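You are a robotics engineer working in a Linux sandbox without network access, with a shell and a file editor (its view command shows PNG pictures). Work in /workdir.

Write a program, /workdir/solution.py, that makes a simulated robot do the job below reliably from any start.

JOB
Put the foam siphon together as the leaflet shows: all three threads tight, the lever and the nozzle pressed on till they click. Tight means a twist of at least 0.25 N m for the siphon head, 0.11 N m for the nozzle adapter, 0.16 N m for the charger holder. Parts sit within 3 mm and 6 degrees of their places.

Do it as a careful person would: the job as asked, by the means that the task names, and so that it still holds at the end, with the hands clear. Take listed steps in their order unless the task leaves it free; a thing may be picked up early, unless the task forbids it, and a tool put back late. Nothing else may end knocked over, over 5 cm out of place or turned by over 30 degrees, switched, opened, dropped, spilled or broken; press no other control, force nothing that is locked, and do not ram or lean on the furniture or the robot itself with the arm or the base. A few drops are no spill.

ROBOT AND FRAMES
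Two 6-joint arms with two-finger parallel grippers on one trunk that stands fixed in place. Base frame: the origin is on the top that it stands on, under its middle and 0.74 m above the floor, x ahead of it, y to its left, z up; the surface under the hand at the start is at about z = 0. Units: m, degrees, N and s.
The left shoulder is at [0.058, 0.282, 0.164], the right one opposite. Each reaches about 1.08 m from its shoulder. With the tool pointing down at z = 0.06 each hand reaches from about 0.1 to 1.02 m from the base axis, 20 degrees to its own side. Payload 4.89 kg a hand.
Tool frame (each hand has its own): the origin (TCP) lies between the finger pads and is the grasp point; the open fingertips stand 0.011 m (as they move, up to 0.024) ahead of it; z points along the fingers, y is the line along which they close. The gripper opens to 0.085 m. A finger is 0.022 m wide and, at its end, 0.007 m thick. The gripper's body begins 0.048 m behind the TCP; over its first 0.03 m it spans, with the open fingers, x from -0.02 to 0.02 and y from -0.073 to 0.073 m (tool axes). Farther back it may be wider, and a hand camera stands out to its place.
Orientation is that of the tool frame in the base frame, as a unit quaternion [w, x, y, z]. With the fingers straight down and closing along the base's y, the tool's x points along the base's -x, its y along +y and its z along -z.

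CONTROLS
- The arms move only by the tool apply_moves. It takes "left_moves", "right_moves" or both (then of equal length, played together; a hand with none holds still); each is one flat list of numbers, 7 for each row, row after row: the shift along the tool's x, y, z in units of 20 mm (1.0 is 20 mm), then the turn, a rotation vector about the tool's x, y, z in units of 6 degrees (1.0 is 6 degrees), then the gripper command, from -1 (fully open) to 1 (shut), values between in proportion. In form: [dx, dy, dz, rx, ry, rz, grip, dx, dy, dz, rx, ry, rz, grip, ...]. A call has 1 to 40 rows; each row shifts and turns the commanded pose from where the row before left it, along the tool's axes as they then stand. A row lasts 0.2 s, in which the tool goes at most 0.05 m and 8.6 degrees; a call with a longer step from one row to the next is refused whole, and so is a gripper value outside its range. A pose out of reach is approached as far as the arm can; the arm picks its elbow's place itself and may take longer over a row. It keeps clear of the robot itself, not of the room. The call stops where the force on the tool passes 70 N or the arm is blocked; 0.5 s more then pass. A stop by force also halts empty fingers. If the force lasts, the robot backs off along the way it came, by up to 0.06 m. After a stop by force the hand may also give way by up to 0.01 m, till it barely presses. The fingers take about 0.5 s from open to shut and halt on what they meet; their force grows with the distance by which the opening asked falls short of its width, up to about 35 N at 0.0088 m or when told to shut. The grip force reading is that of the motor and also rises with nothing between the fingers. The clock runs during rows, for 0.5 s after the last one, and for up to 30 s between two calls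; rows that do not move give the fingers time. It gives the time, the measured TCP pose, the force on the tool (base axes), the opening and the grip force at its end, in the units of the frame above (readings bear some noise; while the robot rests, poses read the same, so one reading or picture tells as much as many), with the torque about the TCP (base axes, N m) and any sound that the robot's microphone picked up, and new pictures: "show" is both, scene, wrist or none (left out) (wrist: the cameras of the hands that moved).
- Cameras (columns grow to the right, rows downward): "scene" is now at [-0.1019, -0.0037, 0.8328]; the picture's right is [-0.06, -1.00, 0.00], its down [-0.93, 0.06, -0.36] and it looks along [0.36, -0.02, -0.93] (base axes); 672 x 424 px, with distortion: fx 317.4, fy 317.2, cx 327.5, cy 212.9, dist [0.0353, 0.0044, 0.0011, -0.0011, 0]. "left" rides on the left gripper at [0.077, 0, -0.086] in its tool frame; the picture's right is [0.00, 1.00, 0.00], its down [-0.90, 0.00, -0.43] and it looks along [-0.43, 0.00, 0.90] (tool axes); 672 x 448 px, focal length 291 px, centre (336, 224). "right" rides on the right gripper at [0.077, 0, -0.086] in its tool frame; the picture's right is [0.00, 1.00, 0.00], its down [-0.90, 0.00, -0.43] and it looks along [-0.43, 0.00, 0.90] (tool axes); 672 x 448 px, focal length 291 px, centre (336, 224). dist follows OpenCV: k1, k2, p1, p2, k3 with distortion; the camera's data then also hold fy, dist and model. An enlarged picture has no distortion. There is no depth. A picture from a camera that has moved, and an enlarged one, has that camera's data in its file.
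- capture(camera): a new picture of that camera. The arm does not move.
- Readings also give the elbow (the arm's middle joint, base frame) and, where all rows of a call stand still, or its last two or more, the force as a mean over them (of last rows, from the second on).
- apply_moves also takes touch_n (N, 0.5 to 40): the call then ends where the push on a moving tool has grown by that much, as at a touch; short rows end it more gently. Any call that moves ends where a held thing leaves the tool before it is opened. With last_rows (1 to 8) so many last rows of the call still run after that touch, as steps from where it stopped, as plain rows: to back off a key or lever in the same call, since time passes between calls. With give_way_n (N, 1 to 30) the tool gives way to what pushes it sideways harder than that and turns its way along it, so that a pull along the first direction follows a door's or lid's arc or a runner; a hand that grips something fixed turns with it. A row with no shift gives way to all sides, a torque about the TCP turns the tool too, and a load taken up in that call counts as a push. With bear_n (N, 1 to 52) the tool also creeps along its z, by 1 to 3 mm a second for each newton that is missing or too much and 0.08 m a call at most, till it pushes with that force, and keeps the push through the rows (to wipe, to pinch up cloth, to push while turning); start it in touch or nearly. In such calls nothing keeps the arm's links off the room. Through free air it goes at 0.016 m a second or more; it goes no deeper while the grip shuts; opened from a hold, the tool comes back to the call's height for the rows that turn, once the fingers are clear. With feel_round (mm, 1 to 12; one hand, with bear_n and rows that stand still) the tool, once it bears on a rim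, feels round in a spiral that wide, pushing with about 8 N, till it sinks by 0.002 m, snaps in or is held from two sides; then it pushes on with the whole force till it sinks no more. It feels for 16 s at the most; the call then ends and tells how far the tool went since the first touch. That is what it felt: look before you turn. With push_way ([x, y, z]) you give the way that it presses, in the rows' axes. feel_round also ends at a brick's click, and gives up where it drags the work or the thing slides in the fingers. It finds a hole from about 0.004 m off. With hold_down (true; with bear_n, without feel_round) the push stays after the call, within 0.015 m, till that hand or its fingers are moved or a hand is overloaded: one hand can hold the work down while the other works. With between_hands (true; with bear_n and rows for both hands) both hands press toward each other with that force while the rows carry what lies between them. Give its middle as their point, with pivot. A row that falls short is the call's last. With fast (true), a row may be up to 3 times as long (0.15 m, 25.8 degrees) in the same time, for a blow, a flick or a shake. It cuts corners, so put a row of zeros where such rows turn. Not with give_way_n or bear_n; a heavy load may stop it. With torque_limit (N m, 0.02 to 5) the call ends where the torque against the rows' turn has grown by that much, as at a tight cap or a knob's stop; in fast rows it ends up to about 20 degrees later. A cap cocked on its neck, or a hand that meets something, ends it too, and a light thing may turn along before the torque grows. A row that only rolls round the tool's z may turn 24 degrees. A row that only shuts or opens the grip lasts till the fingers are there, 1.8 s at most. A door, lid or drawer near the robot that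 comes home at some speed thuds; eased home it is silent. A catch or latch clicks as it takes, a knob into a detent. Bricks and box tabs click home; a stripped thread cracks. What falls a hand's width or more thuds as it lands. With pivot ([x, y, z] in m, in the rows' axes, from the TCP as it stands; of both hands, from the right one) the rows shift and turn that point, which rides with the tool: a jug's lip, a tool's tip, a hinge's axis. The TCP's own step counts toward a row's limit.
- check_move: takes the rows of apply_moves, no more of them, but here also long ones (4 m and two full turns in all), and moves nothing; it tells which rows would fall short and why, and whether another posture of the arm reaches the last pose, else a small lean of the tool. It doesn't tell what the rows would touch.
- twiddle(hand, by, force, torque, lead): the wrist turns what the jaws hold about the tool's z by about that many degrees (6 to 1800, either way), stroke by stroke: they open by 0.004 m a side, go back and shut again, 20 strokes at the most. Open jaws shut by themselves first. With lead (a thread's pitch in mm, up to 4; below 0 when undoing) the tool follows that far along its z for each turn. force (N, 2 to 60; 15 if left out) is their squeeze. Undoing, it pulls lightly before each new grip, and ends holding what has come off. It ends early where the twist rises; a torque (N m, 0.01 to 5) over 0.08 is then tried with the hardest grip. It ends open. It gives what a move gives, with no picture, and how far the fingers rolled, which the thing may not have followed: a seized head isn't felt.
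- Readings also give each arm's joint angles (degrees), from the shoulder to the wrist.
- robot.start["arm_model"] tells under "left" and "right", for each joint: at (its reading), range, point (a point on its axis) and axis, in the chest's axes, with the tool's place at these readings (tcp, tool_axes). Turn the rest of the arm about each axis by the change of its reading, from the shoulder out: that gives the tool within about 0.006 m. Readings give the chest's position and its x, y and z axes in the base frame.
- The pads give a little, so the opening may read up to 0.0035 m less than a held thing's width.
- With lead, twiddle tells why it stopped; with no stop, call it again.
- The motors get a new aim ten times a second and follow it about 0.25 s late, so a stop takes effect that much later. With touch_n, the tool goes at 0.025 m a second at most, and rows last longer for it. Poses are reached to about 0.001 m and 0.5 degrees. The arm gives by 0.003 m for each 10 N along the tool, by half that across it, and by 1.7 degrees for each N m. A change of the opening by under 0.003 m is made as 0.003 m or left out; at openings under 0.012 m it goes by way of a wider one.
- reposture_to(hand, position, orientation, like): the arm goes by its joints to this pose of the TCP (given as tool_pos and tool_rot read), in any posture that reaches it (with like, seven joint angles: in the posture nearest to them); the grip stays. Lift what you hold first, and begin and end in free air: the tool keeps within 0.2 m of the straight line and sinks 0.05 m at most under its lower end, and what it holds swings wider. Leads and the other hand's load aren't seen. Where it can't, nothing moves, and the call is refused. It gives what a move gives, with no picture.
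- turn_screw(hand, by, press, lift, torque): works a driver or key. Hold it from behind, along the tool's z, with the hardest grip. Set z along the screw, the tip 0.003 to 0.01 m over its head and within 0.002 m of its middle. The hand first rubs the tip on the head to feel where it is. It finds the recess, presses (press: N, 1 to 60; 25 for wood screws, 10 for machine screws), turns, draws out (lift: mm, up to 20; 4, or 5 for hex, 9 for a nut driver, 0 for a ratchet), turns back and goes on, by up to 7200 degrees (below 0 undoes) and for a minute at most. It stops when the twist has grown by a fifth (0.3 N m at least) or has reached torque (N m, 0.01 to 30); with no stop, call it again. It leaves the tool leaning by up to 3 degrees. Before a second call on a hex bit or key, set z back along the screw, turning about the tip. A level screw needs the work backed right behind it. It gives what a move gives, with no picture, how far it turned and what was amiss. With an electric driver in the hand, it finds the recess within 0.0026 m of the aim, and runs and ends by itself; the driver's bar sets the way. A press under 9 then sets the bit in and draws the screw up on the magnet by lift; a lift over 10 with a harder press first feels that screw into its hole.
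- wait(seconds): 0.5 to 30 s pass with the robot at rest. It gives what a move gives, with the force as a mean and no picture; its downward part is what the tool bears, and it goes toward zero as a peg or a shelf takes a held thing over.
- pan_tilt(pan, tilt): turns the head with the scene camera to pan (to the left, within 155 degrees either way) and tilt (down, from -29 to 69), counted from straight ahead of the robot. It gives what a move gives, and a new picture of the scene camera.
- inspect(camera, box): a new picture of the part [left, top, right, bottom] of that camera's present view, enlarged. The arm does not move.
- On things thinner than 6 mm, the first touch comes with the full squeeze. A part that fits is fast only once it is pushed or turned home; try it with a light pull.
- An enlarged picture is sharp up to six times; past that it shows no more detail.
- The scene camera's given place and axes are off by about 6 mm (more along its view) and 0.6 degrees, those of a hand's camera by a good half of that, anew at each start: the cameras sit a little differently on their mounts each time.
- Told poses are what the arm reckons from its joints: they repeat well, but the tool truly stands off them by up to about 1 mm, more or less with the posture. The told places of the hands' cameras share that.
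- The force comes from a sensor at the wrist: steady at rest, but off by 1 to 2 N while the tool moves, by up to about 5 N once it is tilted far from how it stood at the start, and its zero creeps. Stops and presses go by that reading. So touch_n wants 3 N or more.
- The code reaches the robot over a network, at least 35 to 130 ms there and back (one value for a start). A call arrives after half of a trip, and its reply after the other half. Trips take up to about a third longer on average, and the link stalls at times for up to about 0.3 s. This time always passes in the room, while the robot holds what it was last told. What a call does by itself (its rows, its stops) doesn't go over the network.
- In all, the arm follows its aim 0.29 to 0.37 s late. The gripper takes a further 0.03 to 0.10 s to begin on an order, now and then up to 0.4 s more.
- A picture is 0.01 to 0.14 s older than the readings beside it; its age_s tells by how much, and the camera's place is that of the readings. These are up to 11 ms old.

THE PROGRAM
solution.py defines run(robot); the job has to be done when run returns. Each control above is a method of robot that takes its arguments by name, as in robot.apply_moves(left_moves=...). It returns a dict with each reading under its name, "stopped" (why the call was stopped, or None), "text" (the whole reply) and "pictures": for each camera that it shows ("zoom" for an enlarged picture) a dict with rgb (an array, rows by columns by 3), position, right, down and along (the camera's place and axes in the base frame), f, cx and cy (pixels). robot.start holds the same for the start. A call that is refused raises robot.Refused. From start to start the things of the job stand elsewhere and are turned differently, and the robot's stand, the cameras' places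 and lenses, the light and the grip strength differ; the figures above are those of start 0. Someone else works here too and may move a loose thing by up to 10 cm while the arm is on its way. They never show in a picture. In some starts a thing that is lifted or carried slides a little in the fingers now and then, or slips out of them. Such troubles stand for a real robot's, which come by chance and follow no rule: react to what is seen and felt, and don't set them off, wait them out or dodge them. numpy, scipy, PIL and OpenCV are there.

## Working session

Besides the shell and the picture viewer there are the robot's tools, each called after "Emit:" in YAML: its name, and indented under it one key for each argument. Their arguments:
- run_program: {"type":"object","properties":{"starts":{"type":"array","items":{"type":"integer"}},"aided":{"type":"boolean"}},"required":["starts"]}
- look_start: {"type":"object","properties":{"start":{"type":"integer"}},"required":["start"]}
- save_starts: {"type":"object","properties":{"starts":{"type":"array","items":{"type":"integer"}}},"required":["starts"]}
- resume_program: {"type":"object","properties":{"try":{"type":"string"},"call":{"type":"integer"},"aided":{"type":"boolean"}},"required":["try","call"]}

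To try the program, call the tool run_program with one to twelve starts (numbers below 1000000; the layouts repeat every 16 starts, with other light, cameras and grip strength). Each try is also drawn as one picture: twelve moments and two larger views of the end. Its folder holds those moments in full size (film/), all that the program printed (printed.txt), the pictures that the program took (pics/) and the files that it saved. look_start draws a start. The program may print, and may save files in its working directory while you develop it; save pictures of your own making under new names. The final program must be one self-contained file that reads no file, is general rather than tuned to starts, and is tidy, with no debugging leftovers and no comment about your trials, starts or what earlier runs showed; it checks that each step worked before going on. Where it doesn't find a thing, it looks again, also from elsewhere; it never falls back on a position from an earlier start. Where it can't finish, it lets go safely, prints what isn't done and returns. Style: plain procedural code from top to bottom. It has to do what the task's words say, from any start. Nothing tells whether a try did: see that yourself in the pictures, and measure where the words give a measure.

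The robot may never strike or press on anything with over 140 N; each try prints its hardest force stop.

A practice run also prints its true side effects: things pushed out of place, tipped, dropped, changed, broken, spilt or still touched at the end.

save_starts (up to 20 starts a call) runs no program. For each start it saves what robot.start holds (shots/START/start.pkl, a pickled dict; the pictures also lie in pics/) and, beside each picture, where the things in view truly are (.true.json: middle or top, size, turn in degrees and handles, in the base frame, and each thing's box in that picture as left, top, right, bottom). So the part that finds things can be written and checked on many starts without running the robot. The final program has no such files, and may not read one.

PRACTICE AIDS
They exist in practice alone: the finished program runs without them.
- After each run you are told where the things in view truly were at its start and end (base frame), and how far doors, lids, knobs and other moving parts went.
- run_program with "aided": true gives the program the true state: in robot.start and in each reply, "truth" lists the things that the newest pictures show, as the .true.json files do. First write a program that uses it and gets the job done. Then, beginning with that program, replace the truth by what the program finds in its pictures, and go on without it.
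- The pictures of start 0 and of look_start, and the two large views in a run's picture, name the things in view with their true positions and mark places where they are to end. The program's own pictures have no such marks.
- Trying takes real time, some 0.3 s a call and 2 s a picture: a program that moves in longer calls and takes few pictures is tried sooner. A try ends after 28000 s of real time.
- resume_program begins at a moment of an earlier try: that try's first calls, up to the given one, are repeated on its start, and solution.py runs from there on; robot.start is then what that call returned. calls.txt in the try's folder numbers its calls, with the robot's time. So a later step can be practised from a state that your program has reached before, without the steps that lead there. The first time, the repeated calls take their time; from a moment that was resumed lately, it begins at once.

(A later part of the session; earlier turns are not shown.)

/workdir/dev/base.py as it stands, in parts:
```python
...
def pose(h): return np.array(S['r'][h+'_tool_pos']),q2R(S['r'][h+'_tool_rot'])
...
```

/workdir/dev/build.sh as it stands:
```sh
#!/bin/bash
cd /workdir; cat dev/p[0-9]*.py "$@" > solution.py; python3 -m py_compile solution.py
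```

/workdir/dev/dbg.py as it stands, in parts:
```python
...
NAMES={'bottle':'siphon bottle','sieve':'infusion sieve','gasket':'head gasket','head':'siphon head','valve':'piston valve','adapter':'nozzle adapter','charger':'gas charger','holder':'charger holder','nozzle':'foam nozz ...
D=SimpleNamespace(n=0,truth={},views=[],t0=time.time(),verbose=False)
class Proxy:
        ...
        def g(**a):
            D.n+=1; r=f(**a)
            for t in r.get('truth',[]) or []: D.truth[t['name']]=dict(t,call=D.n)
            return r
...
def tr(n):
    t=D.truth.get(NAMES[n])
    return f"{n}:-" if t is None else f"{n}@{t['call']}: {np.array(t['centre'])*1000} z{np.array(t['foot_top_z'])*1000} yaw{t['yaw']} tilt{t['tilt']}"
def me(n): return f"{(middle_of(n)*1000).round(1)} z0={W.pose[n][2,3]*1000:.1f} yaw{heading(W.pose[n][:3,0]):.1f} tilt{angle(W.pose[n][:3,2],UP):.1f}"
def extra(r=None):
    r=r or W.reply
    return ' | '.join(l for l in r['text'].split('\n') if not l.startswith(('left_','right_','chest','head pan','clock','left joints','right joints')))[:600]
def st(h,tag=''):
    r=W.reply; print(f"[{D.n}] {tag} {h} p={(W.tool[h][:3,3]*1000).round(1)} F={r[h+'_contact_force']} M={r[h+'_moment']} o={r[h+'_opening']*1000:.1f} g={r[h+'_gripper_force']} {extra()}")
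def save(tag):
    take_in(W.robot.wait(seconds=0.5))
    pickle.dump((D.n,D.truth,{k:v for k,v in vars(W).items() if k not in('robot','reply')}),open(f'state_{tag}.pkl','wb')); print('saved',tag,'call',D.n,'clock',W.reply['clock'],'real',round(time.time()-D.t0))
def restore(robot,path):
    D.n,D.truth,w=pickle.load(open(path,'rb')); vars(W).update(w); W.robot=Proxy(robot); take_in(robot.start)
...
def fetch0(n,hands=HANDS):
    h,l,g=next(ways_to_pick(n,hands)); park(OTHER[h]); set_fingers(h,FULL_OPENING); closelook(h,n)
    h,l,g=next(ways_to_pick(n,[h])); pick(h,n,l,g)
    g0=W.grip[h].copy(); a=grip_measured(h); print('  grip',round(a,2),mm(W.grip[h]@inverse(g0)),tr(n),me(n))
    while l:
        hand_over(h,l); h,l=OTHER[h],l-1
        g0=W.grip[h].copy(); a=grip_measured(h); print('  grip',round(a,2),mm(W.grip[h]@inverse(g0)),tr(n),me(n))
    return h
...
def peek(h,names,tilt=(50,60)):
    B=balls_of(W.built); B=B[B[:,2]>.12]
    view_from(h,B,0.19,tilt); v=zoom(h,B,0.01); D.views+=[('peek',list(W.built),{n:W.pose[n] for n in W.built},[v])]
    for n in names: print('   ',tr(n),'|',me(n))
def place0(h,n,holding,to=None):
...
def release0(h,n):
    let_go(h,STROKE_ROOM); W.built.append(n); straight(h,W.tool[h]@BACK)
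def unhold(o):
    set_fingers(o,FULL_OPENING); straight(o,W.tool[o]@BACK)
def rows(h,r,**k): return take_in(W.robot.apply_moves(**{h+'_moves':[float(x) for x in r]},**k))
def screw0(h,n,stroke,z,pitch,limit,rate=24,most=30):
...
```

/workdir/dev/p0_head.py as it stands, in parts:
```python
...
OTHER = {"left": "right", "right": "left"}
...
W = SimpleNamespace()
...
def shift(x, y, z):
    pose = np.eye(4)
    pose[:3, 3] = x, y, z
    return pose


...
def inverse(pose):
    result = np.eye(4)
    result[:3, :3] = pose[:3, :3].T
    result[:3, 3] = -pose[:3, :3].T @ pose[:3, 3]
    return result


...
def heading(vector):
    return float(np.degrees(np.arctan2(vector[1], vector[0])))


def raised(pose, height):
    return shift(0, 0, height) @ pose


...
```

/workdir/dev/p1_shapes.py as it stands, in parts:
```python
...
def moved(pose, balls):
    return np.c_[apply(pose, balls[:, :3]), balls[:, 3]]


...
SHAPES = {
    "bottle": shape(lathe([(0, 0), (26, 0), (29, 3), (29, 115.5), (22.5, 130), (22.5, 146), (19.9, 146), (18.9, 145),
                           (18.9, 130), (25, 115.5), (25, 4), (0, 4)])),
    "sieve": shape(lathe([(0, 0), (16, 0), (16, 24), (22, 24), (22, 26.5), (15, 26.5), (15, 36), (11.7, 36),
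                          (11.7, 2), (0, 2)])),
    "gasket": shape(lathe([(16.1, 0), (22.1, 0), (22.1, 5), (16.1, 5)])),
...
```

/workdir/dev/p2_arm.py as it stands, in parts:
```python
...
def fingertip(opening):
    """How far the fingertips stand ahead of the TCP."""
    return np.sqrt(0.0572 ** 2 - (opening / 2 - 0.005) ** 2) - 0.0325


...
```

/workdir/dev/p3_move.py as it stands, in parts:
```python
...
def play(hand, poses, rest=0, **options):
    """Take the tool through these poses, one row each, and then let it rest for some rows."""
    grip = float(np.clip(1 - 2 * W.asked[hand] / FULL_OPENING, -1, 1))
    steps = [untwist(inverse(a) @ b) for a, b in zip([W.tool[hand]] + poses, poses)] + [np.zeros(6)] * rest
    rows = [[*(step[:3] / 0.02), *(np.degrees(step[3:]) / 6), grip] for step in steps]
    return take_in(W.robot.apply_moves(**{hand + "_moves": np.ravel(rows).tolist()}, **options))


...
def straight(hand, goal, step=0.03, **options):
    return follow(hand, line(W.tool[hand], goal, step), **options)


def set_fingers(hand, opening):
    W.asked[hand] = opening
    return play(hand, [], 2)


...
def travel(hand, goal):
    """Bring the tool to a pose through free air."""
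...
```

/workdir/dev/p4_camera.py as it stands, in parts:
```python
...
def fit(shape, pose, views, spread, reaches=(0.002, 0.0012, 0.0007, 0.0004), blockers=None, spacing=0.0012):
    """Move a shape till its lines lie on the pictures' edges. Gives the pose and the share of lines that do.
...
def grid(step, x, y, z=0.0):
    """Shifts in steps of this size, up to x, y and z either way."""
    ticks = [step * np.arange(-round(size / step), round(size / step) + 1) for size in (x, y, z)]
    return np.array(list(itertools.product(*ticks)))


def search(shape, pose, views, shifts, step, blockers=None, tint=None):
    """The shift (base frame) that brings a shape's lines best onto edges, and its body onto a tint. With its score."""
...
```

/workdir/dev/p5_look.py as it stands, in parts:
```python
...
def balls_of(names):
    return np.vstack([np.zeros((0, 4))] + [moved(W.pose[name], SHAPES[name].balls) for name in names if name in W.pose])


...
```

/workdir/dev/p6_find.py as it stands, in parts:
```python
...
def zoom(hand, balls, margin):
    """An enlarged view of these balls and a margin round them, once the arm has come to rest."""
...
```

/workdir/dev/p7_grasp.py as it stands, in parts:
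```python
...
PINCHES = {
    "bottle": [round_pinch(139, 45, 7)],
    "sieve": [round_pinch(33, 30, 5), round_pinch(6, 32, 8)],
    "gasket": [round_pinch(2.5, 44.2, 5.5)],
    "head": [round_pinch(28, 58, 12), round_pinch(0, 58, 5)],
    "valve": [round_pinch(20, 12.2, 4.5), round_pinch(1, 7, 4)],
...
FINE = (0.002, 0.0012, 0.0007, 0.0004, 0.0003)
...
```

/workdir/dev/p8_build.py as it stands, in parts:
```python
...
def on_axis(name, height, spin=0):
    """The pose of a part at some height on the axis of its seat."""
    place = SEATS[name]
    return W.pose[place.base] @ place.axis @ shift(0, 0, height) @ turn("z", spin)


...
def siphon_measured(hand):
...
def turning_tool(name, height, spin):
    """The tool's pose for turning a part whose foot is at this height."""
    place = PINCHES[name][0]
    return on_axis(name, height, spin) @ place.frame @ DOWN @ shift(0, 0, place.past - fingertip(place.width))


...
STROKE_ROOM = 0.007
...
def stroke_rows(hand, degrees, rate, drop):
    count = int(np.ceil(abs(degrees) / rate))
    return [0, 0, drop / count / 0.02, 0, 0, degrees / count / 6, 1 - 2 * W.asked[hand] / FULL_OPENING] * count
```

View /tmp/a.png

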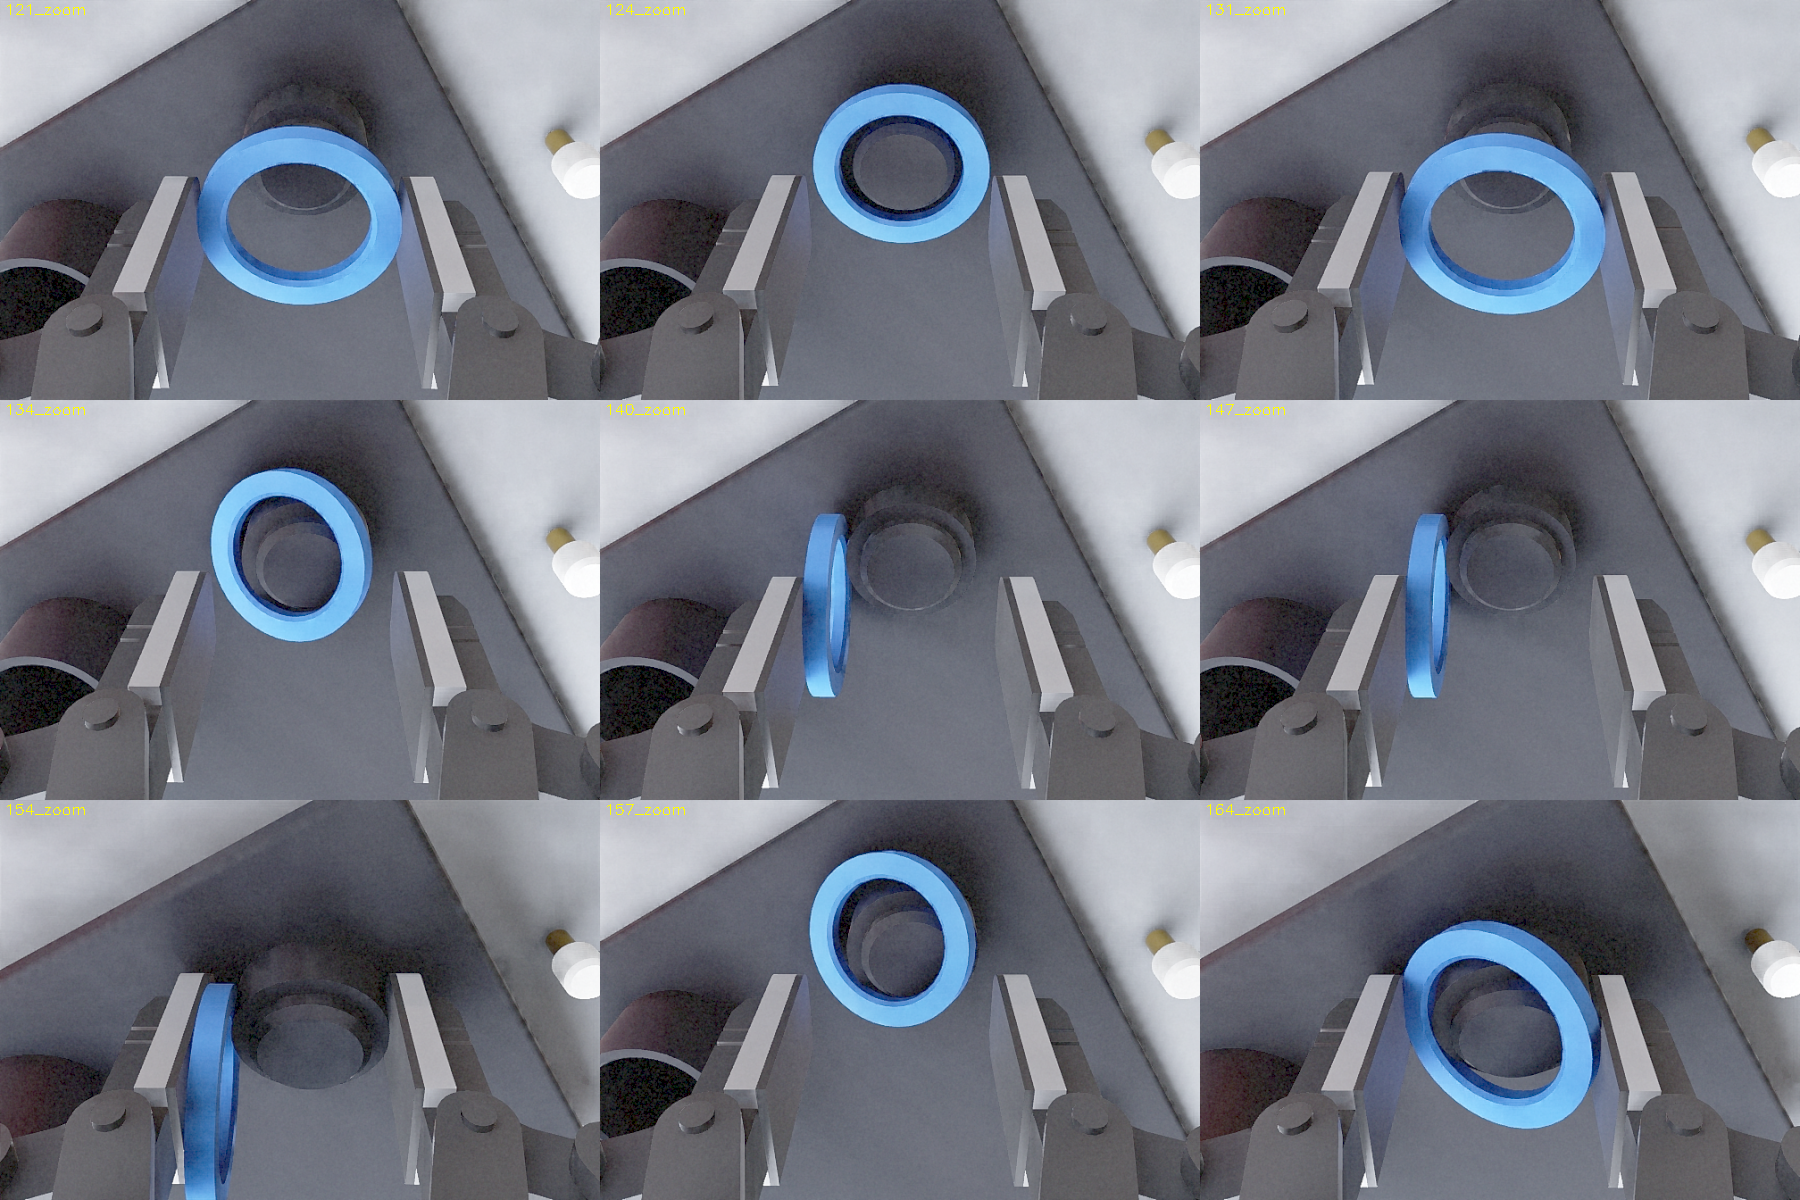

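```bash
cd /workdir; cat > dev/t1.py <<'E'
def run1(robot):
    restore(robot,'/workdir/runs/012_start0/state_sieve.pkl'); D.n=87
    h='right'; W.asked[h]=.0582; n='gasket'; top=W.tool[h].copy()
    B=balls_of([n]); z=lambda: np.mean(D.truth[NAMES[n]]['foot_top_z'])*1000
    for ask,tip,step in ((0,.014,.14),(0,.014,.048),(0,.012,.14),(.034,.011,.14),(.034,.011,.048)):
        down=top.copy(); down[2,3]=tip+fingertip(.0445)
        set_fingers(h,.058); straight(h,down,step=.004)
        set_fingers(h,ask); o=W.opening[h]; g=W.reply[h+'_gripper_force']; z0=W.tool[h][2,3]
        play(h,[raised(W.tool[h],step)],2,fast=step>.05); s=W.reply['stopped']; o2=W.opening[h]; g2=W.reply[h+'_gripper_force']
        zoom(h,moved(W.tool[h],np.array([[0,0,.015,.03]])),.01); b=z()
        print(f"ask {ask} tip {tip} step {step} o {o*1000:.1f} g {g} -> {o2*1000:.1f} g {g2} slid {(W.tool[h][2,3]-z0)*1000-b+22.5:.1f}",bool(s),tr(n),tr('black rack'))
        if b<30: break
        straight(h,raised(W.tool[h],.0285-b/1000),step=.02); set_fingers(h,.058); zoom(h,B,.01); print('   back',tr(n))
        if D.truth[NAMES[n]]['tilt']>6: break
E
dev/build.sh dev/dbg.py dev/t1.py
```

```text
(no output)
```

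Emit:
resume_program:
  try: "016_start0"
  call: 87
  aided: true

```text
start 0: the program ran to its end; ended at 194 s after 6 calls; force stops 0; side effects: none; picture: runs/025_start0/film.png
truly, at the start (base frame, m): siphon bottle middle [0.295, 0.043, 0.073], turned -170.0 degrees; infusion sieve middle [0.38, 0.203, 0.018], turned -84.0 degrees; head gasket middle [0.24, 0.15, 0.023], turned 90.0 degrees; piston valve middle [0.178, 0.19, 0.012], turned 179.0 degrees; gas charger middle [0.144, -0.162, 0.033], turned 38.0 degrees; siphon head middle [0.087, 0.148, 0.028], turned 38.0 degrees; nozzle adapter middle [0.205, -0.216, 0.011], turned 28.0 degrees; siphon lever middle [0.406, 0.116, 0.008], turned -36.0 degrees; charger holder middle [0.161, 0.053, 0.015], turned -117.0 degrees; foam nozzle middle [0.111, -0.018, 0.008], turned 63.0 degrees; siphon leaflet middle [0.587, 0.032, 0.133], turned -90.0 degrees; gun valve middle [0.347, -0.401, 0.029], turned 90.0 degrees
truly, at the end (base frame, m): 
ask 0 tip 0.014 step 0.14 o 44.5 g 34.7 -> 0.0 g 25.6 slid 151.1 True gasket@92: [281. 174.  11.] z[ 8. 13.] yaw167.0 tilt180 black rack@92: [280. 195.  17.] z[ 0. 34.] yaw-90.0 tilt0
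```

```bash
cd /workdir; tail -12 runs/016_start0/printed.txt | cut -c1-250; cat > dev/t1.py <<'E'
def run1(robot):
    restore(robot,'/workdir/runs/016_start0/state_head_3.pkl')
    h='right'; n='head'; print(W.stroke, W.held, W.built)
    z=screw0(h,n,W.stroke,.1369,.002,.15,most=9)
    print(W.reply['text'][:900])
    zoom(h,moved(turning_tool(n,z,0),np.array([[0,0,.02,.03]])),.01); print(tr(n),tr('bottle'))
    save('head_touch')
    for i in range(14):
        rows(h,stroke_rows(h,3,3,0)+[0,0,0,0,0,0,1]*2); r=W.reply
        print(i,W.q[h][5],r['right_moment'],r['left_moment'],r['right_contact_force'],extra()[:100] if 'sound' in r['text'] or r['stopped'] else '')
    zoom(h,moved(turning_tool(n,z,0),np.array([[0,0,.02,.03]])),.01); print(tr(n),tr('bottle'))
E
dev/build.sh dev/dbg.py dev/t1.py
```

```text
  above [ -0.54   0.01 161.12   0.26   0.08  -0.43]
[136] in right p=[293.9  43.1 175. ] F=[0.7, -0.6, 0.9] M=[0.07, 0.02, 0.02] o=57.6 g=35.1 stopped in row 13 (right hand): the force on the tool changed by as much as was asked; the commanded pose now lies on the row's line, as far along as the tool 
  rel [  0.27   0.41 140.82   0.18  -0.27   0.08]
saved head_in call 137 clock 272.9 real 172
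[142] s0 100 z139.4 m0=0.03 right p=[294.2  43.3 174.5] F=[-0.1, -0.3, 0.5] M=[-0.01, 0.01, 0.06] o=57.2 g=34.7 
[146] s1 200 z138.9 m0=0.07 right p=[294.4  43.3 173.8] F=[-0.3, -1.1, 1.3] M=[0.06, -0.02, 0.0] o=58.0 g=34.1 
[150] s2 300 z138.3 m0=0.04 right p=[294.3  43.4 173.1] F=[-0.7, -0.7, 1.0] M=[0.08, -0.13, 0.05] o=57.2 g=35.1 
[154] s3 399 z137.8 m0=0.02 right p=[294.3  43.3 172.8] F=[0.6, -0.9, 0.5] M=[0.13, 0.16, 0.07] o=58.0 g=34.1 
[158] s4 499 z137.2 m0=-0.02 right p=[294.2  43.3 172.7] F=[-0.4, 0.6, 0.8] M=[-0.13, -0.06, 0.07] o=57.6 g=35.1 
[162] s5 599 z136.7 m0=-0.01 right p=[294.2  43.2 171.8] F=[-0.4, -0.9, 0.5] M=[0.0, -0.08, 0.03] o=57.6 g=35.2 
head@164: [294.  43. 165.] z[137. 193.] yaw141.0 tilt0 bottle@164: [294.  43.  73.] z[  0. 146.] yaw-173.0 tilt0
saved head_3 call 165 clock 316.2 real 277
```

Emit:
resume_program:
  try: "016_start0"
  call: 165
  aided: true

```text
start 0: the program ran to its end; ended at 385 s after 48 calls; force stops 0; side effects: fs bottle is still touched; fs head is still touched; picture: runs/026_start0/film.png
truly, at the start (base frame, m): siphon bottle middle [0.295, 0.043, 0.073], turned -170.0 degrees; infusion sieve middle [0.38, 0.203, 0.018], turned -84.0 degrees; head gasket middle [0.24, 0.15, 0.023], turned 90.0 degrees; piston valve middle [0.178, 0.19, 0.012], turned 179.0 degrees; gas charger middle [0.144, -0.162, 0.033], turned 38.0 degrees; siphon head middle [0.087, 0.148, 0.028], turned 38.0 degrees; nozzle adapter middle [0.205, -0.216, 0.011], turned 28.0 degrees; siphon lever middle [0.406, 0.116, 0.008], turned -36.0 degrees; charger holder middle [0.161, 0.053, 0.015], turned -117.0 degrees; foam nozzle middle [0.111, -0.018, 0.008], turned 63.0 degrees; siphon leaflet middle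 [0.587, 0.032, 0.133], turned -90.0 degrees; gun valve middle [0.347, -0.401, 0.029], turned 90.0 degrees
truly, at the end (base frame, m): siphon bottle middle [0.293, 0.043, 0.073], turned -178.0 degrees; head gasket middle [0.24, 0.15, 0.022], turned 90.0 degrees; piston valve middle [0.178, 0.19, 0.012], turned 179.0 degrees; siphon head middle [0.294, 0.043, 0.161], turned -168.0 degrees; nozzle adapter middle [0.205, -0.216, 0.011], turned 28.0 degrees; charger holder middle [0.161, 0.053, 0.015], turned -117.0 degrees; sieve rack middle [0.28, 0.195, 0.017], turned -90.0 degrees; charger rack middle [0.32, -0.138, 0.019], turned -123.0 degrees; siphon leaflet middle [0.587, 0.032, 0.133], turned -90.0 degrees
.2  42.7 169.5] F=[0.3, 2.2, 0.2] M=[-0.22, -0.11, 0.05] o=58.0 g=35.1 
[190] s5 599 z133.6 m0=-0.03 right p=[294.1  42.7 169.1] F=[0.4, 2.1, 0.7] M=[-0.14, 0.01, 0.07] o=57.2 g=34.3 
[194] s6 663 z133.2 m0=0.04 right p=[294.   43.  168.6] F=[0.0, -0.2, 0.2] M=[0.08, 0.15, -0.22] o=57.2 g=32.8 stopped in row 5 (right hand): the torque grew by the amount asked; the commanded pose is now the measured one
clock: 363.1
left_tool_pos: [0.3001, 0.0504, 0.0647]
left_tool_rot: [0.22, 0.774, 0.368, -0.466]
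left_contact_force: [5.7, 1.1, 3.3]
left_moment: [0.27, 0.0, -0.06]
left_opening: 0.056
left_gripper_force: 33.2
left_joint angles: [10.2, 15.8, 0.0, 130.8, 104.2, 39.4, -139.6]
left_elbow: [0.1734, 0.3931, 0.573]
right_tool_pos: [0.294, 0.043, 0.1686]
right_tool_rot: [-0.003, -0.309, 0.951, 0.0]
right_contact_force: [0.0, -0.2, 0.2]
right_moment: [0.08, 0.15, -0.22]
right_opening: 0.0572
right_gripper_force: 32.8
right_joint angles: [48.2, 6.9, 0.0, 109.5, 116.2, 89.9, 12.1]
right_elbow: [0.089, -0.3769, 0.5861]
right joints allow a turn about the tool's z of: [160.0, -180.0]
chest position: [0.0, 0.0001, 0.1641]
chest axes: [[1.0, 0.0, 0.0], [0.0, 1.0, 0.0], [0.0, 0.0, 1.0]]
head pan, tilt: [-110.0, 39.9]
stopped in row 5 (right hand): the torque grew by the amount asked; the commanded pose
head@196: [294.  43. 161.] z[133. 189.] yaw-151.0 tilt0 bottle@196: [294.  43.  73.] z[  0. 146.] yaw-174.0 tilt0
saved head_touch call 197 clock 365.3 real 327
0 11.3 [0.2, 0.12, 0.16] [0.06, -0.14, -0.53] [0.3, 0.2, 0.6] 
1 13.9 [-0.08, -0.04, 0.27] [0.39, 0.19, -0.63] [-1.1, -0.3, 1.8] 
2 16.5 [0.07, 0.01, 0.53] [0.29, 0.07, -0.92] [-0.9, 0.1, 0.5] 
3 19.1 [-0.06, 0.0, 0.65] [0.39, 0.09, -1.02] [-1.4, -0.8, 0.8] 
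4 21.7 [-0.06, -0.06, 0.77] [0.34, 0.04, -1.09] [-1.6, 0.1, 1.1] 
5 24.7 [-0.03, -0.09, 1.0] [0.23, 0.0, -1.35] [0.0, 0.0, 0.5] 
6 27.9 [-0.05, -0.05, 0.7] [0.24, 0.07, -1.1] [-0.3, -0.6, 0.7] 
7 31.4 [-0.02, -0.04, 0.64] [0.34, -0.03, -1.05] [-0.1, -0.3, 0.7] 
8 34.4 [-0.07, 0.0, 0.54] [0.27, 0.08, -0.94] [0.2, -0.1, 0.4] 
9 37.8 [0.02, -0.02, 0.42] [0.19, -0.02, -0.85] [-0.2, -0.4, 0.2] 
10 41.1 [0.14, -0.04, 0.19] [0.12, -0.05, -0.67] [-0.1, -1.0, 0.1] 
11 43.8 [0.05, 0.07, 0.24] [0.21, -0.08, -0.7] [-0.2, -0.2, 0.9] 
12 46.3 [0.13, 0.06, 0.85] [0.19, -0.05, -1.28] [0.2, -0.2, 0.9] 
13 49.0 [0.23, 0.03, 0.87] [-0.01, -0.03, -1.3] [0.5, -0.9, 0.6] 
head@213: [293.  43. 161.] z[133. 189.] yaw-168.0 tilt0 bottle@213: [293.  43.  73.] z[  0. 146.] yaw-178.0 tilt0
```

```bash
cd /workdir
cat > dev/t1.py <<'E'
def head_found(h):
    travel(h,turning_tool('head',.133,W.stroke[0])@shift(-.04,0,-.07))
    B=moved(on_axis('head',.133),SHAPES['head'].balls); v=zoom(h,B,.012); none=np.zeros((0,4))
    R=[search(SHAPES['head'],on_axis('head',.133,s),[v],grid(.001,.003,.003),.001,none) for s in range(0,360,6)]
    R.sort(key=lambda r:-r[1]); print([(round(heading(p[:3,0])),round(s,2)) for p,s in R[:8]])
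    W.pose['head'],a=fit(SHAPES['head'],R[0][0],[v],(.003,.003,.002,.2,.2,4),FINE,none); print(a,me('head'),tr('head'))
def run1(robot):
    restore(robot,'/workdir/runs/026_start0/state_head_touch.pkl')
    h='right'; n='head'
    for i in range(14):
        rows(h,stroke_rows(h,3,3,0)+[0,0,0,0,0,0,1]*2); r=W.reply
        if r['right_moment'][2]>.6: break
    release0(h,n); st(h,'rel'); head_found(h); unhold('left'); st('left','off'); 
    W.built=['bottle','sieve','head']; siphon_measured(h); print(me('head'),tr('head'),me('bottle'),tr('bottle'))
    save('head')
    n='valve'; h=fetch0(n); save('valve_held'); place0(h,n,False); release0(h,n); peek(h,[n,'head']); save('valve')
    n='adapter'; h=fetch0(n); save('adapter_held')
E
dev/build.sh dev/dbg.py dev/t1.py
```

```text
(no output)
```

Emit:
resume_program:
  try: "026_start0"
  call: 197
  aided: true

```text
start 0: the program ran to its end; ended at 508 s after 84 calls; force stops 0; side effects: fs adapter is still touched; picture: runs/027_start0/film.png
truly, at the start (base frame, m): siphon bottle middle [0.295, 0.043, 0.073], turned -170.0 degrees; infusion sieve middle [0.38, 0.203, 0.018], turned -84.0 degrees; head gasket middle [0.24, 0.15, 0.023], turned 90.0 degrees; piston valve middle [0.178, 0.19, 0.012], turned 179.0 degrees; gas charger middle [0.144, -0.162, 0.033], turned 38.0 degrees; siphon head middle [0.087, 0.148, 0.028], turned 38.0 degrees; nozzle adapter middle [0.205, -0.216, 0.011], turned 28.0 degrees; siphon lever middle [0.406, 0.116, 0.008], turned -36.0 degrees; charger holder middle [0.161, 0.053, 0.015], turned -117.0 degrees; foam nozzle middle [0.111, -0.018, 0.008], turned 63.0 degrees; siphon leaflet middle [0.587, 0.032, 0.133], turned -90.0 degrees; gun valve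 middle [0.347, -0.401, 0.029], turned 90.0 degrees
truly, at the end (base frame, m): siphon bottle middle [0.294, 0.043, 0.073], turned -175.0 degrees; siphon head middle [0.294, 0.043, 0.161], turned -160.0 degrees; nozzle adapter middle [0.232, -0.092, 0.111], turned 30.0 degrees; charger holder middle [0.161, 0.053, 0.015], turned -117.0 degrees; foam nozzle middle [0.111, -0.018, 0.008], turned 63.0 degrees; charger rack middle [0.32, -0.138, 0.019], turned -123.0 degrees; sieve rack middle [0.28, 0.195, 0.017], turned -90.0 degrees; gun valve middle [0.257, -0.401, 0.029], turned 90.0 degrees; gun valve middle [0.212, -0.401, 0.029], turned 90.0 degrees; gun valve middle [0.302, -0.401, 0.029], turned 90.0 degrees; gun valve middle [0.347, -0.401, 0.029], turned 90.0 degrees; valve rack middle [0.28, -0.425, 0.008], turned -90.0 degrees; gun valve middle [0.257, -0.449, 0.029], turned 90.0 degrees; gun valve middle [0.212, -0.449, 0.029], turned 90.0 degrees; gun valve middle [0.302, -0.449, 0.029], turned 90.0 degrees; gun valve middle [0.347, -0.449, 0.029], turned 90.0 degrees
 189.4  42.2] F=[-0.4, 0.1, 1.3] M=[-0.01, -0.02, 0.03] o=12.3 g=35.1 
[228] up right p=[176.8 189.  102.3] F=[-0.5, -0.5, 0.2] M=[0.05, -0.05, -0.01] o=12.3 g=34.5 
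  grip 0.68 [-0.66  0.34  1.26  0.6  -0.38 -0.  ] valve@230: [178. 190.  72.] z[60. 84.] yaw179.0 tilt1 [177.7 189.7  72.4] z0=60.5 yaw-0.1 tilt2.0
saved valve_held call 231 clock 418.3 real 190
valve plans 13 140 (180, 0) 0.0 s [-0.  0. -1.] 0.36
  siphon 0.63 [-0.24 -0.15  0.12  0.01  0.05  0.4 ]
  grip 0.78 [ 0.26  0.02 -0.34  0.05 -0.08 -0.  ] valve@236: [338.  74. 242.] z[230. 254.] yaw159.0 tilt2 [338.1  73.7 242.8] z0=230.8 yaw-20.6 tilt0.3
  above [-0.62 -0.09 50.45 -0.03  0.37  0.08]
[239] in right p=[308.1  48.  209.6] F=[0.1, 0.2, 1.2] M=[-0.05, -0.01, 0.02] o=12.3 g=34.8 stopped in row 11 (right hand): the force on the tool changed by as much as was asked; the commanded pose now lies on the row's line, as far along as the tool got
  rel [ 0.38 -0.38 35.25  0.09 -0.13  0.08]
    valve@244: [308.  48. 179.] z[167. 191.] yaw159.0 tilt0 | [308.1  48.  180.2] z0=168.2 yaw-19.9 tilt0.3
    head@244: [294.  43. 161.] z[133. 189.] yaw-160.0 tilt0 | [293.6  43.2 160.9] z0=132.9 yaw-160.0 tilt0.2
saved valve call 245 clock 437.2 real 204
close 0.84 0.72 [ 204.9 -216.5   11. ] z0=11.0 yaw27.6 tilt90.0 adapter@255: [ 205. -216.   11.] z[-3. 24.] yaw28.0 tilt90
  hover adapter 0.62 [ 0.07  0.59 -0.22  0.51  0.48  0.  ]
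[261] down left p=[ 195.8 -203.7   29.1] F=[-1.3, 0.8, 0.6] M=[-0.13, -0.17, -0.04] o=34.4 g=0.0 
[262] shut left p=[ 195.9 -203.7   29.1] F=[-1.0, 0.7, 0.8] M=[-0.1, -0.14, -0.03] o=20.7 g=34.7 
[263] up left p=[ 195.8 -203.7   88.5] F=[-0.8, 0.0, 0.0] M=[0.0, -0.13, -0.03] o=20.7 g=34.9 
  grip 0.68 [-0.16  0.08  0.28 -0.02  0.18  0.1 ] adapter@265: [ 205. -216.   70.] z[56. 84.] yaw28.0 tilt90 [ 205.  -216.3   70.5] z0=70.7 yaw28.0 tilt90.6
  meet adapter 0.92 [ 0.06 -0.41  0.17 -0.29 -0.92 -0.01]
  meet adapter 0.61 [-0.22 -0.2   0.49 -0.53 -0.34 -0.  ]
[275] at right p=[ 243.2 -104.4  122.9] F=[-0.7, 0.1, 0.0] M=[0.0, 0.06, -0.03] o=34.8 g=0.0 
[-0.31  0.11  0.5   0.24 -0.4   0.18]
[276] shut right p=[ 243.3 -104.5  122.9] F=[-0.3, -0.6, 0.4] M=[0.01, 0.06, -0.06] o=20.7 g=35.1 
[278] alone right p=[ 243.2 -104.4  122.8] F=[-0.9, 0.0, 0.3] M=[0.0, 0.02, -0.06] o=20.7 g=35.5 
  grip 0.59 [ 0.09  0.24 -0.66  0.5   0.32 -0.  ] adapter@280: [232. -92. 111.] z[ 90. 133.] yaw30.0 tilt55 [232.1 -92.9 111.8] z0=101.4 yaw46.7 tilt54.9
saved adapter_held call 281 clock 508.2 real 253
```

```bash
cd /workdir; head -12 runs/027_start0/printed.txt | cut -c1-250; cat > dev/t1.py <<'E'
def curve(h,count,step=3):
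    for i in range(count):
        rows(h,stroke_rows(h,step,step,0)+[0,0,0,0,0,0,1]*2); r=W.reply
        print(i,W.q[h][5],r[h+'_moment'][2],r[OTHER[h]+'_moment'][2],r[h+'_contact_force'],r[h+'_opening'],extra()[:100] if 'sound' in r['text'] or r['stopped'] else '')
def run1(robot):
    restore(robot,'/workdir/runs/027_start0/state_adapter_held.pkl')
    h='right'; n='adapter'
    spin,W.stroke=place0(h,n,True); z=(inverse(on_axis(n,0))@W.pose[n])[2,3]
    save('adapter_in')
    z=screw0(h,n,W.stroke,z,.0015,.08,most=20)
    zoom(h,moved(turning_tool(n,z,0),np.array([[0,0,.02,.03]])),.01); print(tr(n),tr('head'))
    save('adapter_touch'); curve(h,14)
    zoom(h,moved(turning_tool(n,z,0),np.array([[0,0,.02,.03]])),.01); print(tr(n),tr('head'))
E
dev/build.sh dev/dbg.py dev/t1.py
```

```text
[203] rel right p=[294.4  42.9 228.3] F=[-0.7, -0.4, 0.4] M=[0.04, -0.09, 0.01] o=64.8 g=0.1 
[(-162, np.float64(0.46)), (-156, np.float64(0.41)), (-168, np.float64(0.37)), (-150, np.float64(0.35)), (-174, np.float64(0.33)), (-144, np.float64(0.32)), (-138, np.float64(0.3)), (180, np.float64(0.29))]
0.6009931488831668 [293.5  43.  160.8] z0=132.8 yaw-160.5 tilt0.3 head@206: [294.  43. 161.] z[133. 189.] yaw-160.0 tilt0
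[208] off left p=[334.   90.4  93.1] F=[5.0, 0.8, 3.0] M=[0.26, 0.06, -0.41] o=85.1 g=0.1 
  siphon 0.65 [ 0.14 -0.   -0.06  0.01 -0.18  0.03]
[293.5  43.  160.8] z0=132.8 yaw-160.4 tilt0.1 head@210: [294.  43. 161.] z[133. 189.] yaw-160.0 tilt0 [293.9  42.8  72.5] z0=-0.5 yaw-0.0 tilt0.3 bottle@210: [294.  43.  73.] z[  0. 146.] yaw-175.0 tilt0
saved head call 211 clock 383.3 real 169
close 0.78 0.89 [178.1 190.   11.9] z0=-0.1 yaw-0.0 tilt1.1 valve@220: [178. 190.  12.] z[ 0. 24.] yaw179.0 tilt0
  hover valve 0.77 [-0.38 -0.48  1.78  0.48  0.07 -0.01]
[226] down right p=[177.2 189.4  42.1] F=[-0.5, -0.1, 0.5] M=[-0.01, -0.05, 0.03] o=26.8 g=0.0 
[227] shut right p=[177.2 189.4  42.2] F=[-0.4, 0.1, 1.3] M=[-0.01, -0.02, 0.03] o=12.3 g=35.1 
[228] up right p=[176.8 189.  102.3] F=[-0.5, -0.5, 0.2] M=[0.05, -0.05, -0.01] o=12.3 g=34.5 
```

Emit:
resume_program:
  try: "027_start0"
  call: 281
  aided: true

```text
start 0: the program ran to its end; ended at 635 s after 91 calls; force stops 0; side effects: fs bottle is still touched; fs adapter is still touched; picture: runs/028_start0/film.png
truly, at the start (base frame, m): siphon bottle middle [0.295, 0.043, 0.073], turned -170.0 degrees; infusion sieve middle [0.38, 0.203, 0.018], turned -84.0 degrees; head gasket middle [0.24, 0.15, 0.023], turned 90.0 degrees; piston valve middle [0.178, 0.19, 0.012], turned 179.0 degrees; gas charger middle [0.144, -0.162, 0.033], turned 38.0 degrees; siphon head middle [0.087, 0.148, 0.028], turned 38.0 degrees; nozzle adapter middle [0.205, -0.216, 0.011], turned 28.0 degrees; siphon lever middle [0.406, 0.116, 0.008], turned -36.0 degrees; charger holder middle [0.161, 0.053, 0.015], turned -117.0 degrees; foam nozzle middle [0.111, -0.018, 0.008], turned 63.0 degrees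; siphon leaflet middle [0.587, 0.032, 0.133], turned -90.0 degrees; gun valve middle [0.347, -0.401, 0.029], turned 90.0 degrees
truly, at the end (base frame, m): siphon bottle middle [0.294, 0.043, 0.073], turned -176.0 degrees; head gasket middle [0.24, 0.15, 0.022], turned 90.0 degrees; gas charger middle [0.144, -0.162, 0.033], turned 38.0 degrees; siphon head middle [0.294, 0.043, 0.161], turned -164.0 degrees; nozzle adapter middle [0.309, 0.047, 0.188], turned -32.0 degrees; siphon lever middle [0.406, 0.116, 0.008], turned -36.0 degrees; charger holder middle [0.161, 0.053, 0.015], turned -117.0 degrees; foam nozzle middle [0.111, -0.018, 0.008], turned 63.0 degrees; sieve rack middle [0.28, 0.195, 0.017], turned -90.0 degrees; charger rack middle [0.32, -0.138, 0.019], turned -123.0 degrees; siphon leaflet middle [0.587, 0.032, 0.133], turned -90.0 degrees
8.5 213.1] F=[0.0, 0.1, 0.8] M=[-0.01, 0.04, 0.03] o=20.3 g=34.1 
[305] s1 160 z41.2 m0=0.0 right p=[308.8  48.3 212.7] F=[-0.3, 0.0, 0.8] M=[0.01, -0.02, 0.02] o=20.7 g=34.7 
[309] s2 241 z40.9 m0=0.01 right p=[308.7  48.3 212.3] F=[0.0, 0.0, 0.6] M=[0.05, 0.0, 0.03] o=20.7 g=34.9 
[313] s3 321 z40.6 m0=0.02 right p=[308.6  48.6 211.7] F=[-0.5, -0.1, 0.7] M=[0.04, -0.04, 0.02] o=20.3 g=35.0 
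[317] s4 401 z40.2 m0=0.03 right p=[308.6  48.3 211.3] F=[-0.2, 0.7, 0.8] M=[-0.01, -0.01, 0.01] o=20.7 g=35.1 
[321] s5 481 z39.9 m0=0.0 right p=[308.6  48.3 210.9] F=[-0.3, 0.7, 0.4] M=[-0.06, -0.02, 0.05] o=20.7 g=34.8 
[325] s6 561 z39.6 m0=0.02 right p=[308.5  48.5 210.4] F=[0.1, 0.5, 0.5] M=[-0.05, 0.05, 0.03] o=20.3 g=34.8 
[329] s7 641 z39.2 m0=0.01 right p=[308.4  48.2 210. ] F=[0.5, 0.3, 0.3] M=[0.02, 0.05, 0.02] o=20.7 g=34.9 
[333] s8 720 z38.9 m0=0.01 right p=[308.4  48.2 209.7] F=[0.5, 0.7, 0.3] M=[-0.03, 0.09, 0.02] o=20.7 g=34.4 
[337] s9 800 z38.6 m0=-0.01 right p=[308.7  48.5 209.4] F=[-0.1, 0.2, 0.3] M=[0.02, -0.04, 0.02] o=20.3 g=34.8 
[341] s10 880 z38.2 m0=0.01 right p=[308.8  48.5 209. ] F=[0.2, 0.0, 0.8] M=[0.02, 0.03, 0.02] o=20.7 g=34.7 
[345] s11 960 z37.9 m0=0.01 right p=[308.9  48.7 208.7] F=[-0.4, 0.0, 1.0] M=[0.04, 0.0, 0.03] o=20.7 g=34.7 
[349] s12 1040 z37.6 m0=0.01 right p=[309.   48.6 208.4] F=[-0.4, 0.0, 0.4] M=[-0.06, 0.0, 0.0] o=20.3 g=34.7 
[353] s13 1090 z37.3 m0=0.02 right p=[309.   48.3 208.1] F=[0.2, -0.1, 0.2] M=[0.04, 0.01, -0.14] o=20.3 g=34.5 stopped in row 4 (right hand): the torque grew by the amount asked; the commanded pose is now the measured one
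adapter@355: [309.  48. 188.] z[170. 206.] yaw-1.0 tilt0 head@355: [295.  43. 161.] z[133. 189.] yaw-162.0 tilt0
saved adapter_touch call 356 clock 616.0 real 299
0 35.6 0.07 0.02 [-0.1, -0.7, 0.4] 0.0203 
1 38.7 0.1 -0.04 [-0.3, 0.1, 0.0] 0.0203 
2 41.5 0.03 0.05 [-0.6, 0.1, 1.5] 0.0203 
3 44.4 0.13 -0.04 [-0.3, -0.5, 0.4] 0.0203 
4 47.5 0.12 -0.03 [-0.6, -1.0, 0.6] 0.0203 
5 50.3 0.12 -0.04 [-0.9, -1.0, 0.6] 0.0203 
6 53.4 0.15 -0.07 [0.3, -0.9, 0.3] 0.0203 
7 56.2 0.15 -0.11 [0.2, -0.7, 0.1] 0.0203 
8 59.3 0.17 -0.08 [0.2, -1.0, 0.7] 0.0203 
9 62.2 0.16 -0.08 [-0.1, -0.8, 1.1] 0.0203 
10 65.1 0.19 -0.05 [0.6, -1.6, 0.7] 0.0203 
11 68.0 0.21 -0.06 [0.0, -3.1, 0.5] 0.0207 
12 71.3 0.2 -0.14 [-0.3, -1.8, 0.8] 0.0207 
13 74.0 0.19 -0.11 [-0.5, -1.5, 0.4] 0.0207 
adapter@372: [309.  47. 188.] z[170. 206.] yaw-32.0 tilt0 head@372: [294.  43. 161.] z[133. 189.] yaw-164.0 tilt0
```

```bash
cd /workdir; cut -c1-200 runs/028_start0/printed.txt | head -40
```

```text
adapter plans 76 200 (220, 140) 1.1 s [ 0.88 -0.32 -0.34] 0.098
  siphon 0.55 [-0.03  0.05 -0.02  0.05  0.04  0.34]
[287] at bottle left p=[285.9  45.7  98.6] F=[-2.9, -1.0, 0.8] M=[0.09, -0.02, 0.14] o=85.1 g=0.1 
[288] holds left p=[285.9  45.8  98.9] F=[-3.3, -0.7, 0.8] M=[0.07, -0.06, 0.12] o=57.6 g=34.5 
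  siphon 0.56 [-1.04  0.64 -0.04  0.02 -0.   -0.1 ]
  grip 0.64 [-0.15 -0.06  0.24 -0.18  0.06 -0.  ] adapter@292: [338.  74. 258.] z[240. 277.] yaw10.0 tilt1 [337.9  73.5 259.8] z0=241.8 yaw40.4 tilt0.1
  above [ 0.14  0.26 60.99  0.11  0.35  0.1 ]
[295] in right p=[309.4  48.3 212.4] F=[-0.9, -0.5, 0.2] M=[0.05, -0.14, 0.0] o=20.7 g=35.1 stopped in row 13 (right hand): the force on the tool changed by as much as was asked; the commanded pose no
  rel [-0.12 -0.16 41.89  0.03  0.14  0.1 ]
saved adapter_in call 296 clock 534.0 real 142
[301] s0 80 z41.6 m0=0.02 right p=[309.1  48.5 213.1] F=[0.0, 0.1, 0.8] M=[-0.01, 0.04, 0.03] o=20.3 g=34.1 
[305] s1 160 z41.2 m0=0.0 right p=[308.8  48.3 212.7] F=[-0.3, 0.0, 0.8] M=[0.01, -0.02, 0.02] o=20.7 g=34.7 
[309] s2 241 z40.9 m0=0.01 right p=[308.7  48.3 212.3] F=[0.0, 0.0, 0.6] M=[0.05, 0.0, 0.03] o=20.7 g=34.9 
[313] s3 321 z40.6 m0=0.02 right p=[308.6  48.6 211.7] F=[-0.5, -0.1, 0.7] M=[0.04, -0.04, 0.02] o=20.3 g=35.0 
[317] s4 401 z40.2 m0=0.03 right p=[308.6  48.3 211.3] F=[-0.2, 0.7, 0.8] M=[-0.01, -0.01, 0.01] o=20.7 g=35.1 
[321] s5 481 z39.9 m0=0.0 right p=[308.6  48.3 210.9] F=[-0.3, 0.7, 0.4] M=[-0.06, -0.02, 0.05] o=20.7 g=34.8 
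[325] s6 561 z39.6 m0=0.02 right p=[308.5  48.5 210.4] F=[0.1, 0.5, 0.5] M=[-0.05, 0.05, 0.03] o=20.3 g=34.8 
[329] s7 641 z39.2 m0=0.01 right p=[308.4  48.2 210. ] F=[0.5, 0.3, 0.3] M=[0.02, 0.05, 0.02] o=20.7 g=34.9 
[333] s8 720 z38.9 m0=0.01 right p=[308.4  48.2 209.7] F=[0.5, 0.7, 0.3] M=[-0.03, 0.09, 0.02] o=20.7 g=34.4 
[337] s9 800 z38.6 m0=-0.01 right p=[308.7  48.5 209.4] F=[-0.1, 0.2, 0.3] M=[0.02, -0.04, 0.02] o=20.3 g=34.8 
[341] s10 880 z38.2 m0=0.01 right p=[308.8  48.5 209. ] F=[0.2, 0.0, 0.8] M=[0.02, 0.03, 0.02] o=20.7 g=34.7 
[345] s11 960 z37.9 m0=0.01 right p=[308.9  48.7 208.7] F=[-0.4, 0.0, 1.0] M=[0.04, 0.0, 0.03] o=20.7 g=34.7 
[349] s12 1040 z37.6 m0=0.01 right p=[309.   48.6 208.4] F=[-0.4, 0.0, 0.4] M=[-0.06, 0.0, 0.0] o=20.3 g=34.7 
[353] s13 1090 z37.3 m0=0.02 right p=[309.   48.3 208.1] F=[0.2, -0.1, 0.2] M=[0.04, 0.01, -0.14] o=20.3 g=34.5 stopped in row 4 (right hand): the torque grew by the amount asked; the commanded pose i
adapter@355: [309.  48. 188.] z[170. 206.] yaw-1.0 tilt0 head@355: [295.  43. 161.] z[133. 189.] yaw-162.0 tilt0
saved adapter_touch call 356 clock 616.0 real 299
0 35.6 0.07 0.02 [-0.1, -0.7, 0.4] 0.0203 
1 38.7 0.1 -0.04 [-0.3, 0.1, 0.0] 0.0203 
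2 41.5 0.03 0.05 [-0.6, 0.1, 1.5] 0.0203 
3 44.4 0.13 -0.04 [-0.3, -0.5, 0.4] 0.0203 
4 47.5 0.12 -0.03 [-0.6, -1.0, 0.6] 0.0203 
5 50.3 0.12 -0.04 [-0.9, -1.0, 0.6] 0.0203 
6 53.4 0.15 -0.07 [0.3, -0.9, 0.3] 0.0203 
7 56.2 0.15 -0.11 [0.2, -0.7, 0.1] 0.0203 
8 59.3 0.17 -0.08 [0.2, -1.0, 0.7] 0.0203 
9 62.2 0.16 -0.08 [-0.1, -0.8, 1.1] 0.0203 
10 65.1 0.19 -0.05 [0.6, -1.6, 0.7] 0.0203 
11 68.0 0.21 -0.06 [0.0, -3.1, 0.5] 0.0207 
12 71.3 0.2 -0.14 [-0.3, -1.8, 0.8] 0.0207 
13 74.0 0.19 -0.11 [-0.5, -1.5, 0.4] 0.0207 
```

```bash
cd /workdir
cat >> dev/dbg.py <<'E'
def curve(h,count,step=3,upto=9):
    out=[]
    for i in range(count):
        rows(h,stroke_rows(h,step,step,0)+[0,0,0,0,0,0,1]*2); r=W.reply
        out.append(r[h+'_moment'][2])
        if 'sound' in r['text'] or r['stopped']: out.append(extra()[:100])
        if r[h+'_moment'][2]>upto: break
    print('curve',out)
def regrip(h,n,z):
    set_fingers(h,PINCHES[n][0].width+STROKE_ROOM); straight(h,turning_tool(n,z,W.stroke[0])); set_fingers(h,0)
def truth_here(h,*names):
    zoom(h,moved(W.tool[h],np.array([[0,0,.02,.04]])),.01); print(*[tr(n) for n in names])
E
cat > dev/t1.py <<'E'
def run1(robot):
    restore(robot,'/workdir/runs/028_start0/state_adapter_touch.pkl')
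    h='right'; n='adapter'
    for k in range(3):
        regrip(h,n,.0373); curve(h,13,6); truth_here(h,n,'head')
E
dev/build.sh dev/dbg.py dev/t1.py
```

```text
(no output)
```

Emit:
resume_program:
  try: "028_start0"
  call: 356
  aided: true

```text
start 0: the program ran to its end; ended at 686 s after 54 calls; force stops 0; side effects: fs bottle is still touched; fs adapter is still touched; picture: runs/029_start0/film.png
truly, at the start (base frame, m): siphon bottle middle [0.295, 0.043, 0.073], turned -170.0 degrees; infusion sieve middle [0.38, 0.203, 0.018], turned -84.0 degrees; head gasket middle [0.24, 0.15, 0.023], turned 90.0 degrees; piston valve middle [0.178, 0.19, 0.012], turned 179.0 degrees; gas charger middle [0.144, -0.162, 0.033], turned 38.0 degrees; siphon head middle [0.087, 0.148, 0.028], turned 38.0 degrees; nozzle adapter middle [0.205, -0.216, 0.011], turned 28.0 degrees; siphon lever middle [0.406, 0.116, 0.008], turned -36.0 degrees; charger holder middle [0.161, 0.053, 0.015], turned -117.0 degrees; foam nozzle middle [0.111, -0.018, 0.008], turned 63.0 degrees; siphon leaflet middle [0.587, 0.032, 0.133], turned -90.0 degrees; gun valve middle [0.347, -0.401, 0.029], turned 90.0 degrees
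truly, at the end (base frame, m): siphon bottle middle [0.294, 0.043, 0.073], turned -176.0 degrees; head gasket middle [0.24, 0.15, 0.022], turned 90.0 degrees; gas charger middle [0.144, -0.162, 0.033], turned 38.0 degrees; siphon head middle [0.294, 0.044, 0.161], turned -165.0 degrees; nozzle adapter middle [0.309, 0.048, 0.188], turned -42.0 degrees; siphon lever middle [0.406, 0.116, 0.008], turned -36.0 degrees; sieve rack middle [0.28, 0.195, 0.017], turned -90.0 degrees; charger rack middle [0.32, -0.138, 0.019], turned -123.0 degrees; siphon leaflet middle [0.587, 0.032, 0.133], turned -90.0 degrees
curve [0.1, 0.09, 0.12, 0.09, 0.11, 0.15, 0.16, 0.17, 0.18, 0.11, 0.11, 0.16, 0.19]
adapter@374: [309.  48. 188.] z[170. 206.] yaw-27.0 tilt0 head@374: [294.  44. 161.] z[133. 189.] yaw-164.0 tilt0
curve [0.09, 0.16, 0.19, 0.23, 0.22, 0.15, 0.05, 0.2, 0.21, 0.22, 0.2, 0.11, 0.07]
adapter@392: [309.  48. 188.] z[170. 206.] yaw-36.0 tilt0 head@392: [294.  44. 161.] z[133. 189.] yaw-164.0 tilt0
curve [0.2, 0.13, 0.06, 0.2, 0.22, 0.23, 0.17, 0.08, 0.16, 0.23, 0.23, 0.21, 0.11]
adapter@410: [309.  48. 188.] z[170. 206.] yaw-42.0 tilt0 head@410: [294.  44. 161.] z[133. 189.] yaw-165.0 tilt0
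```

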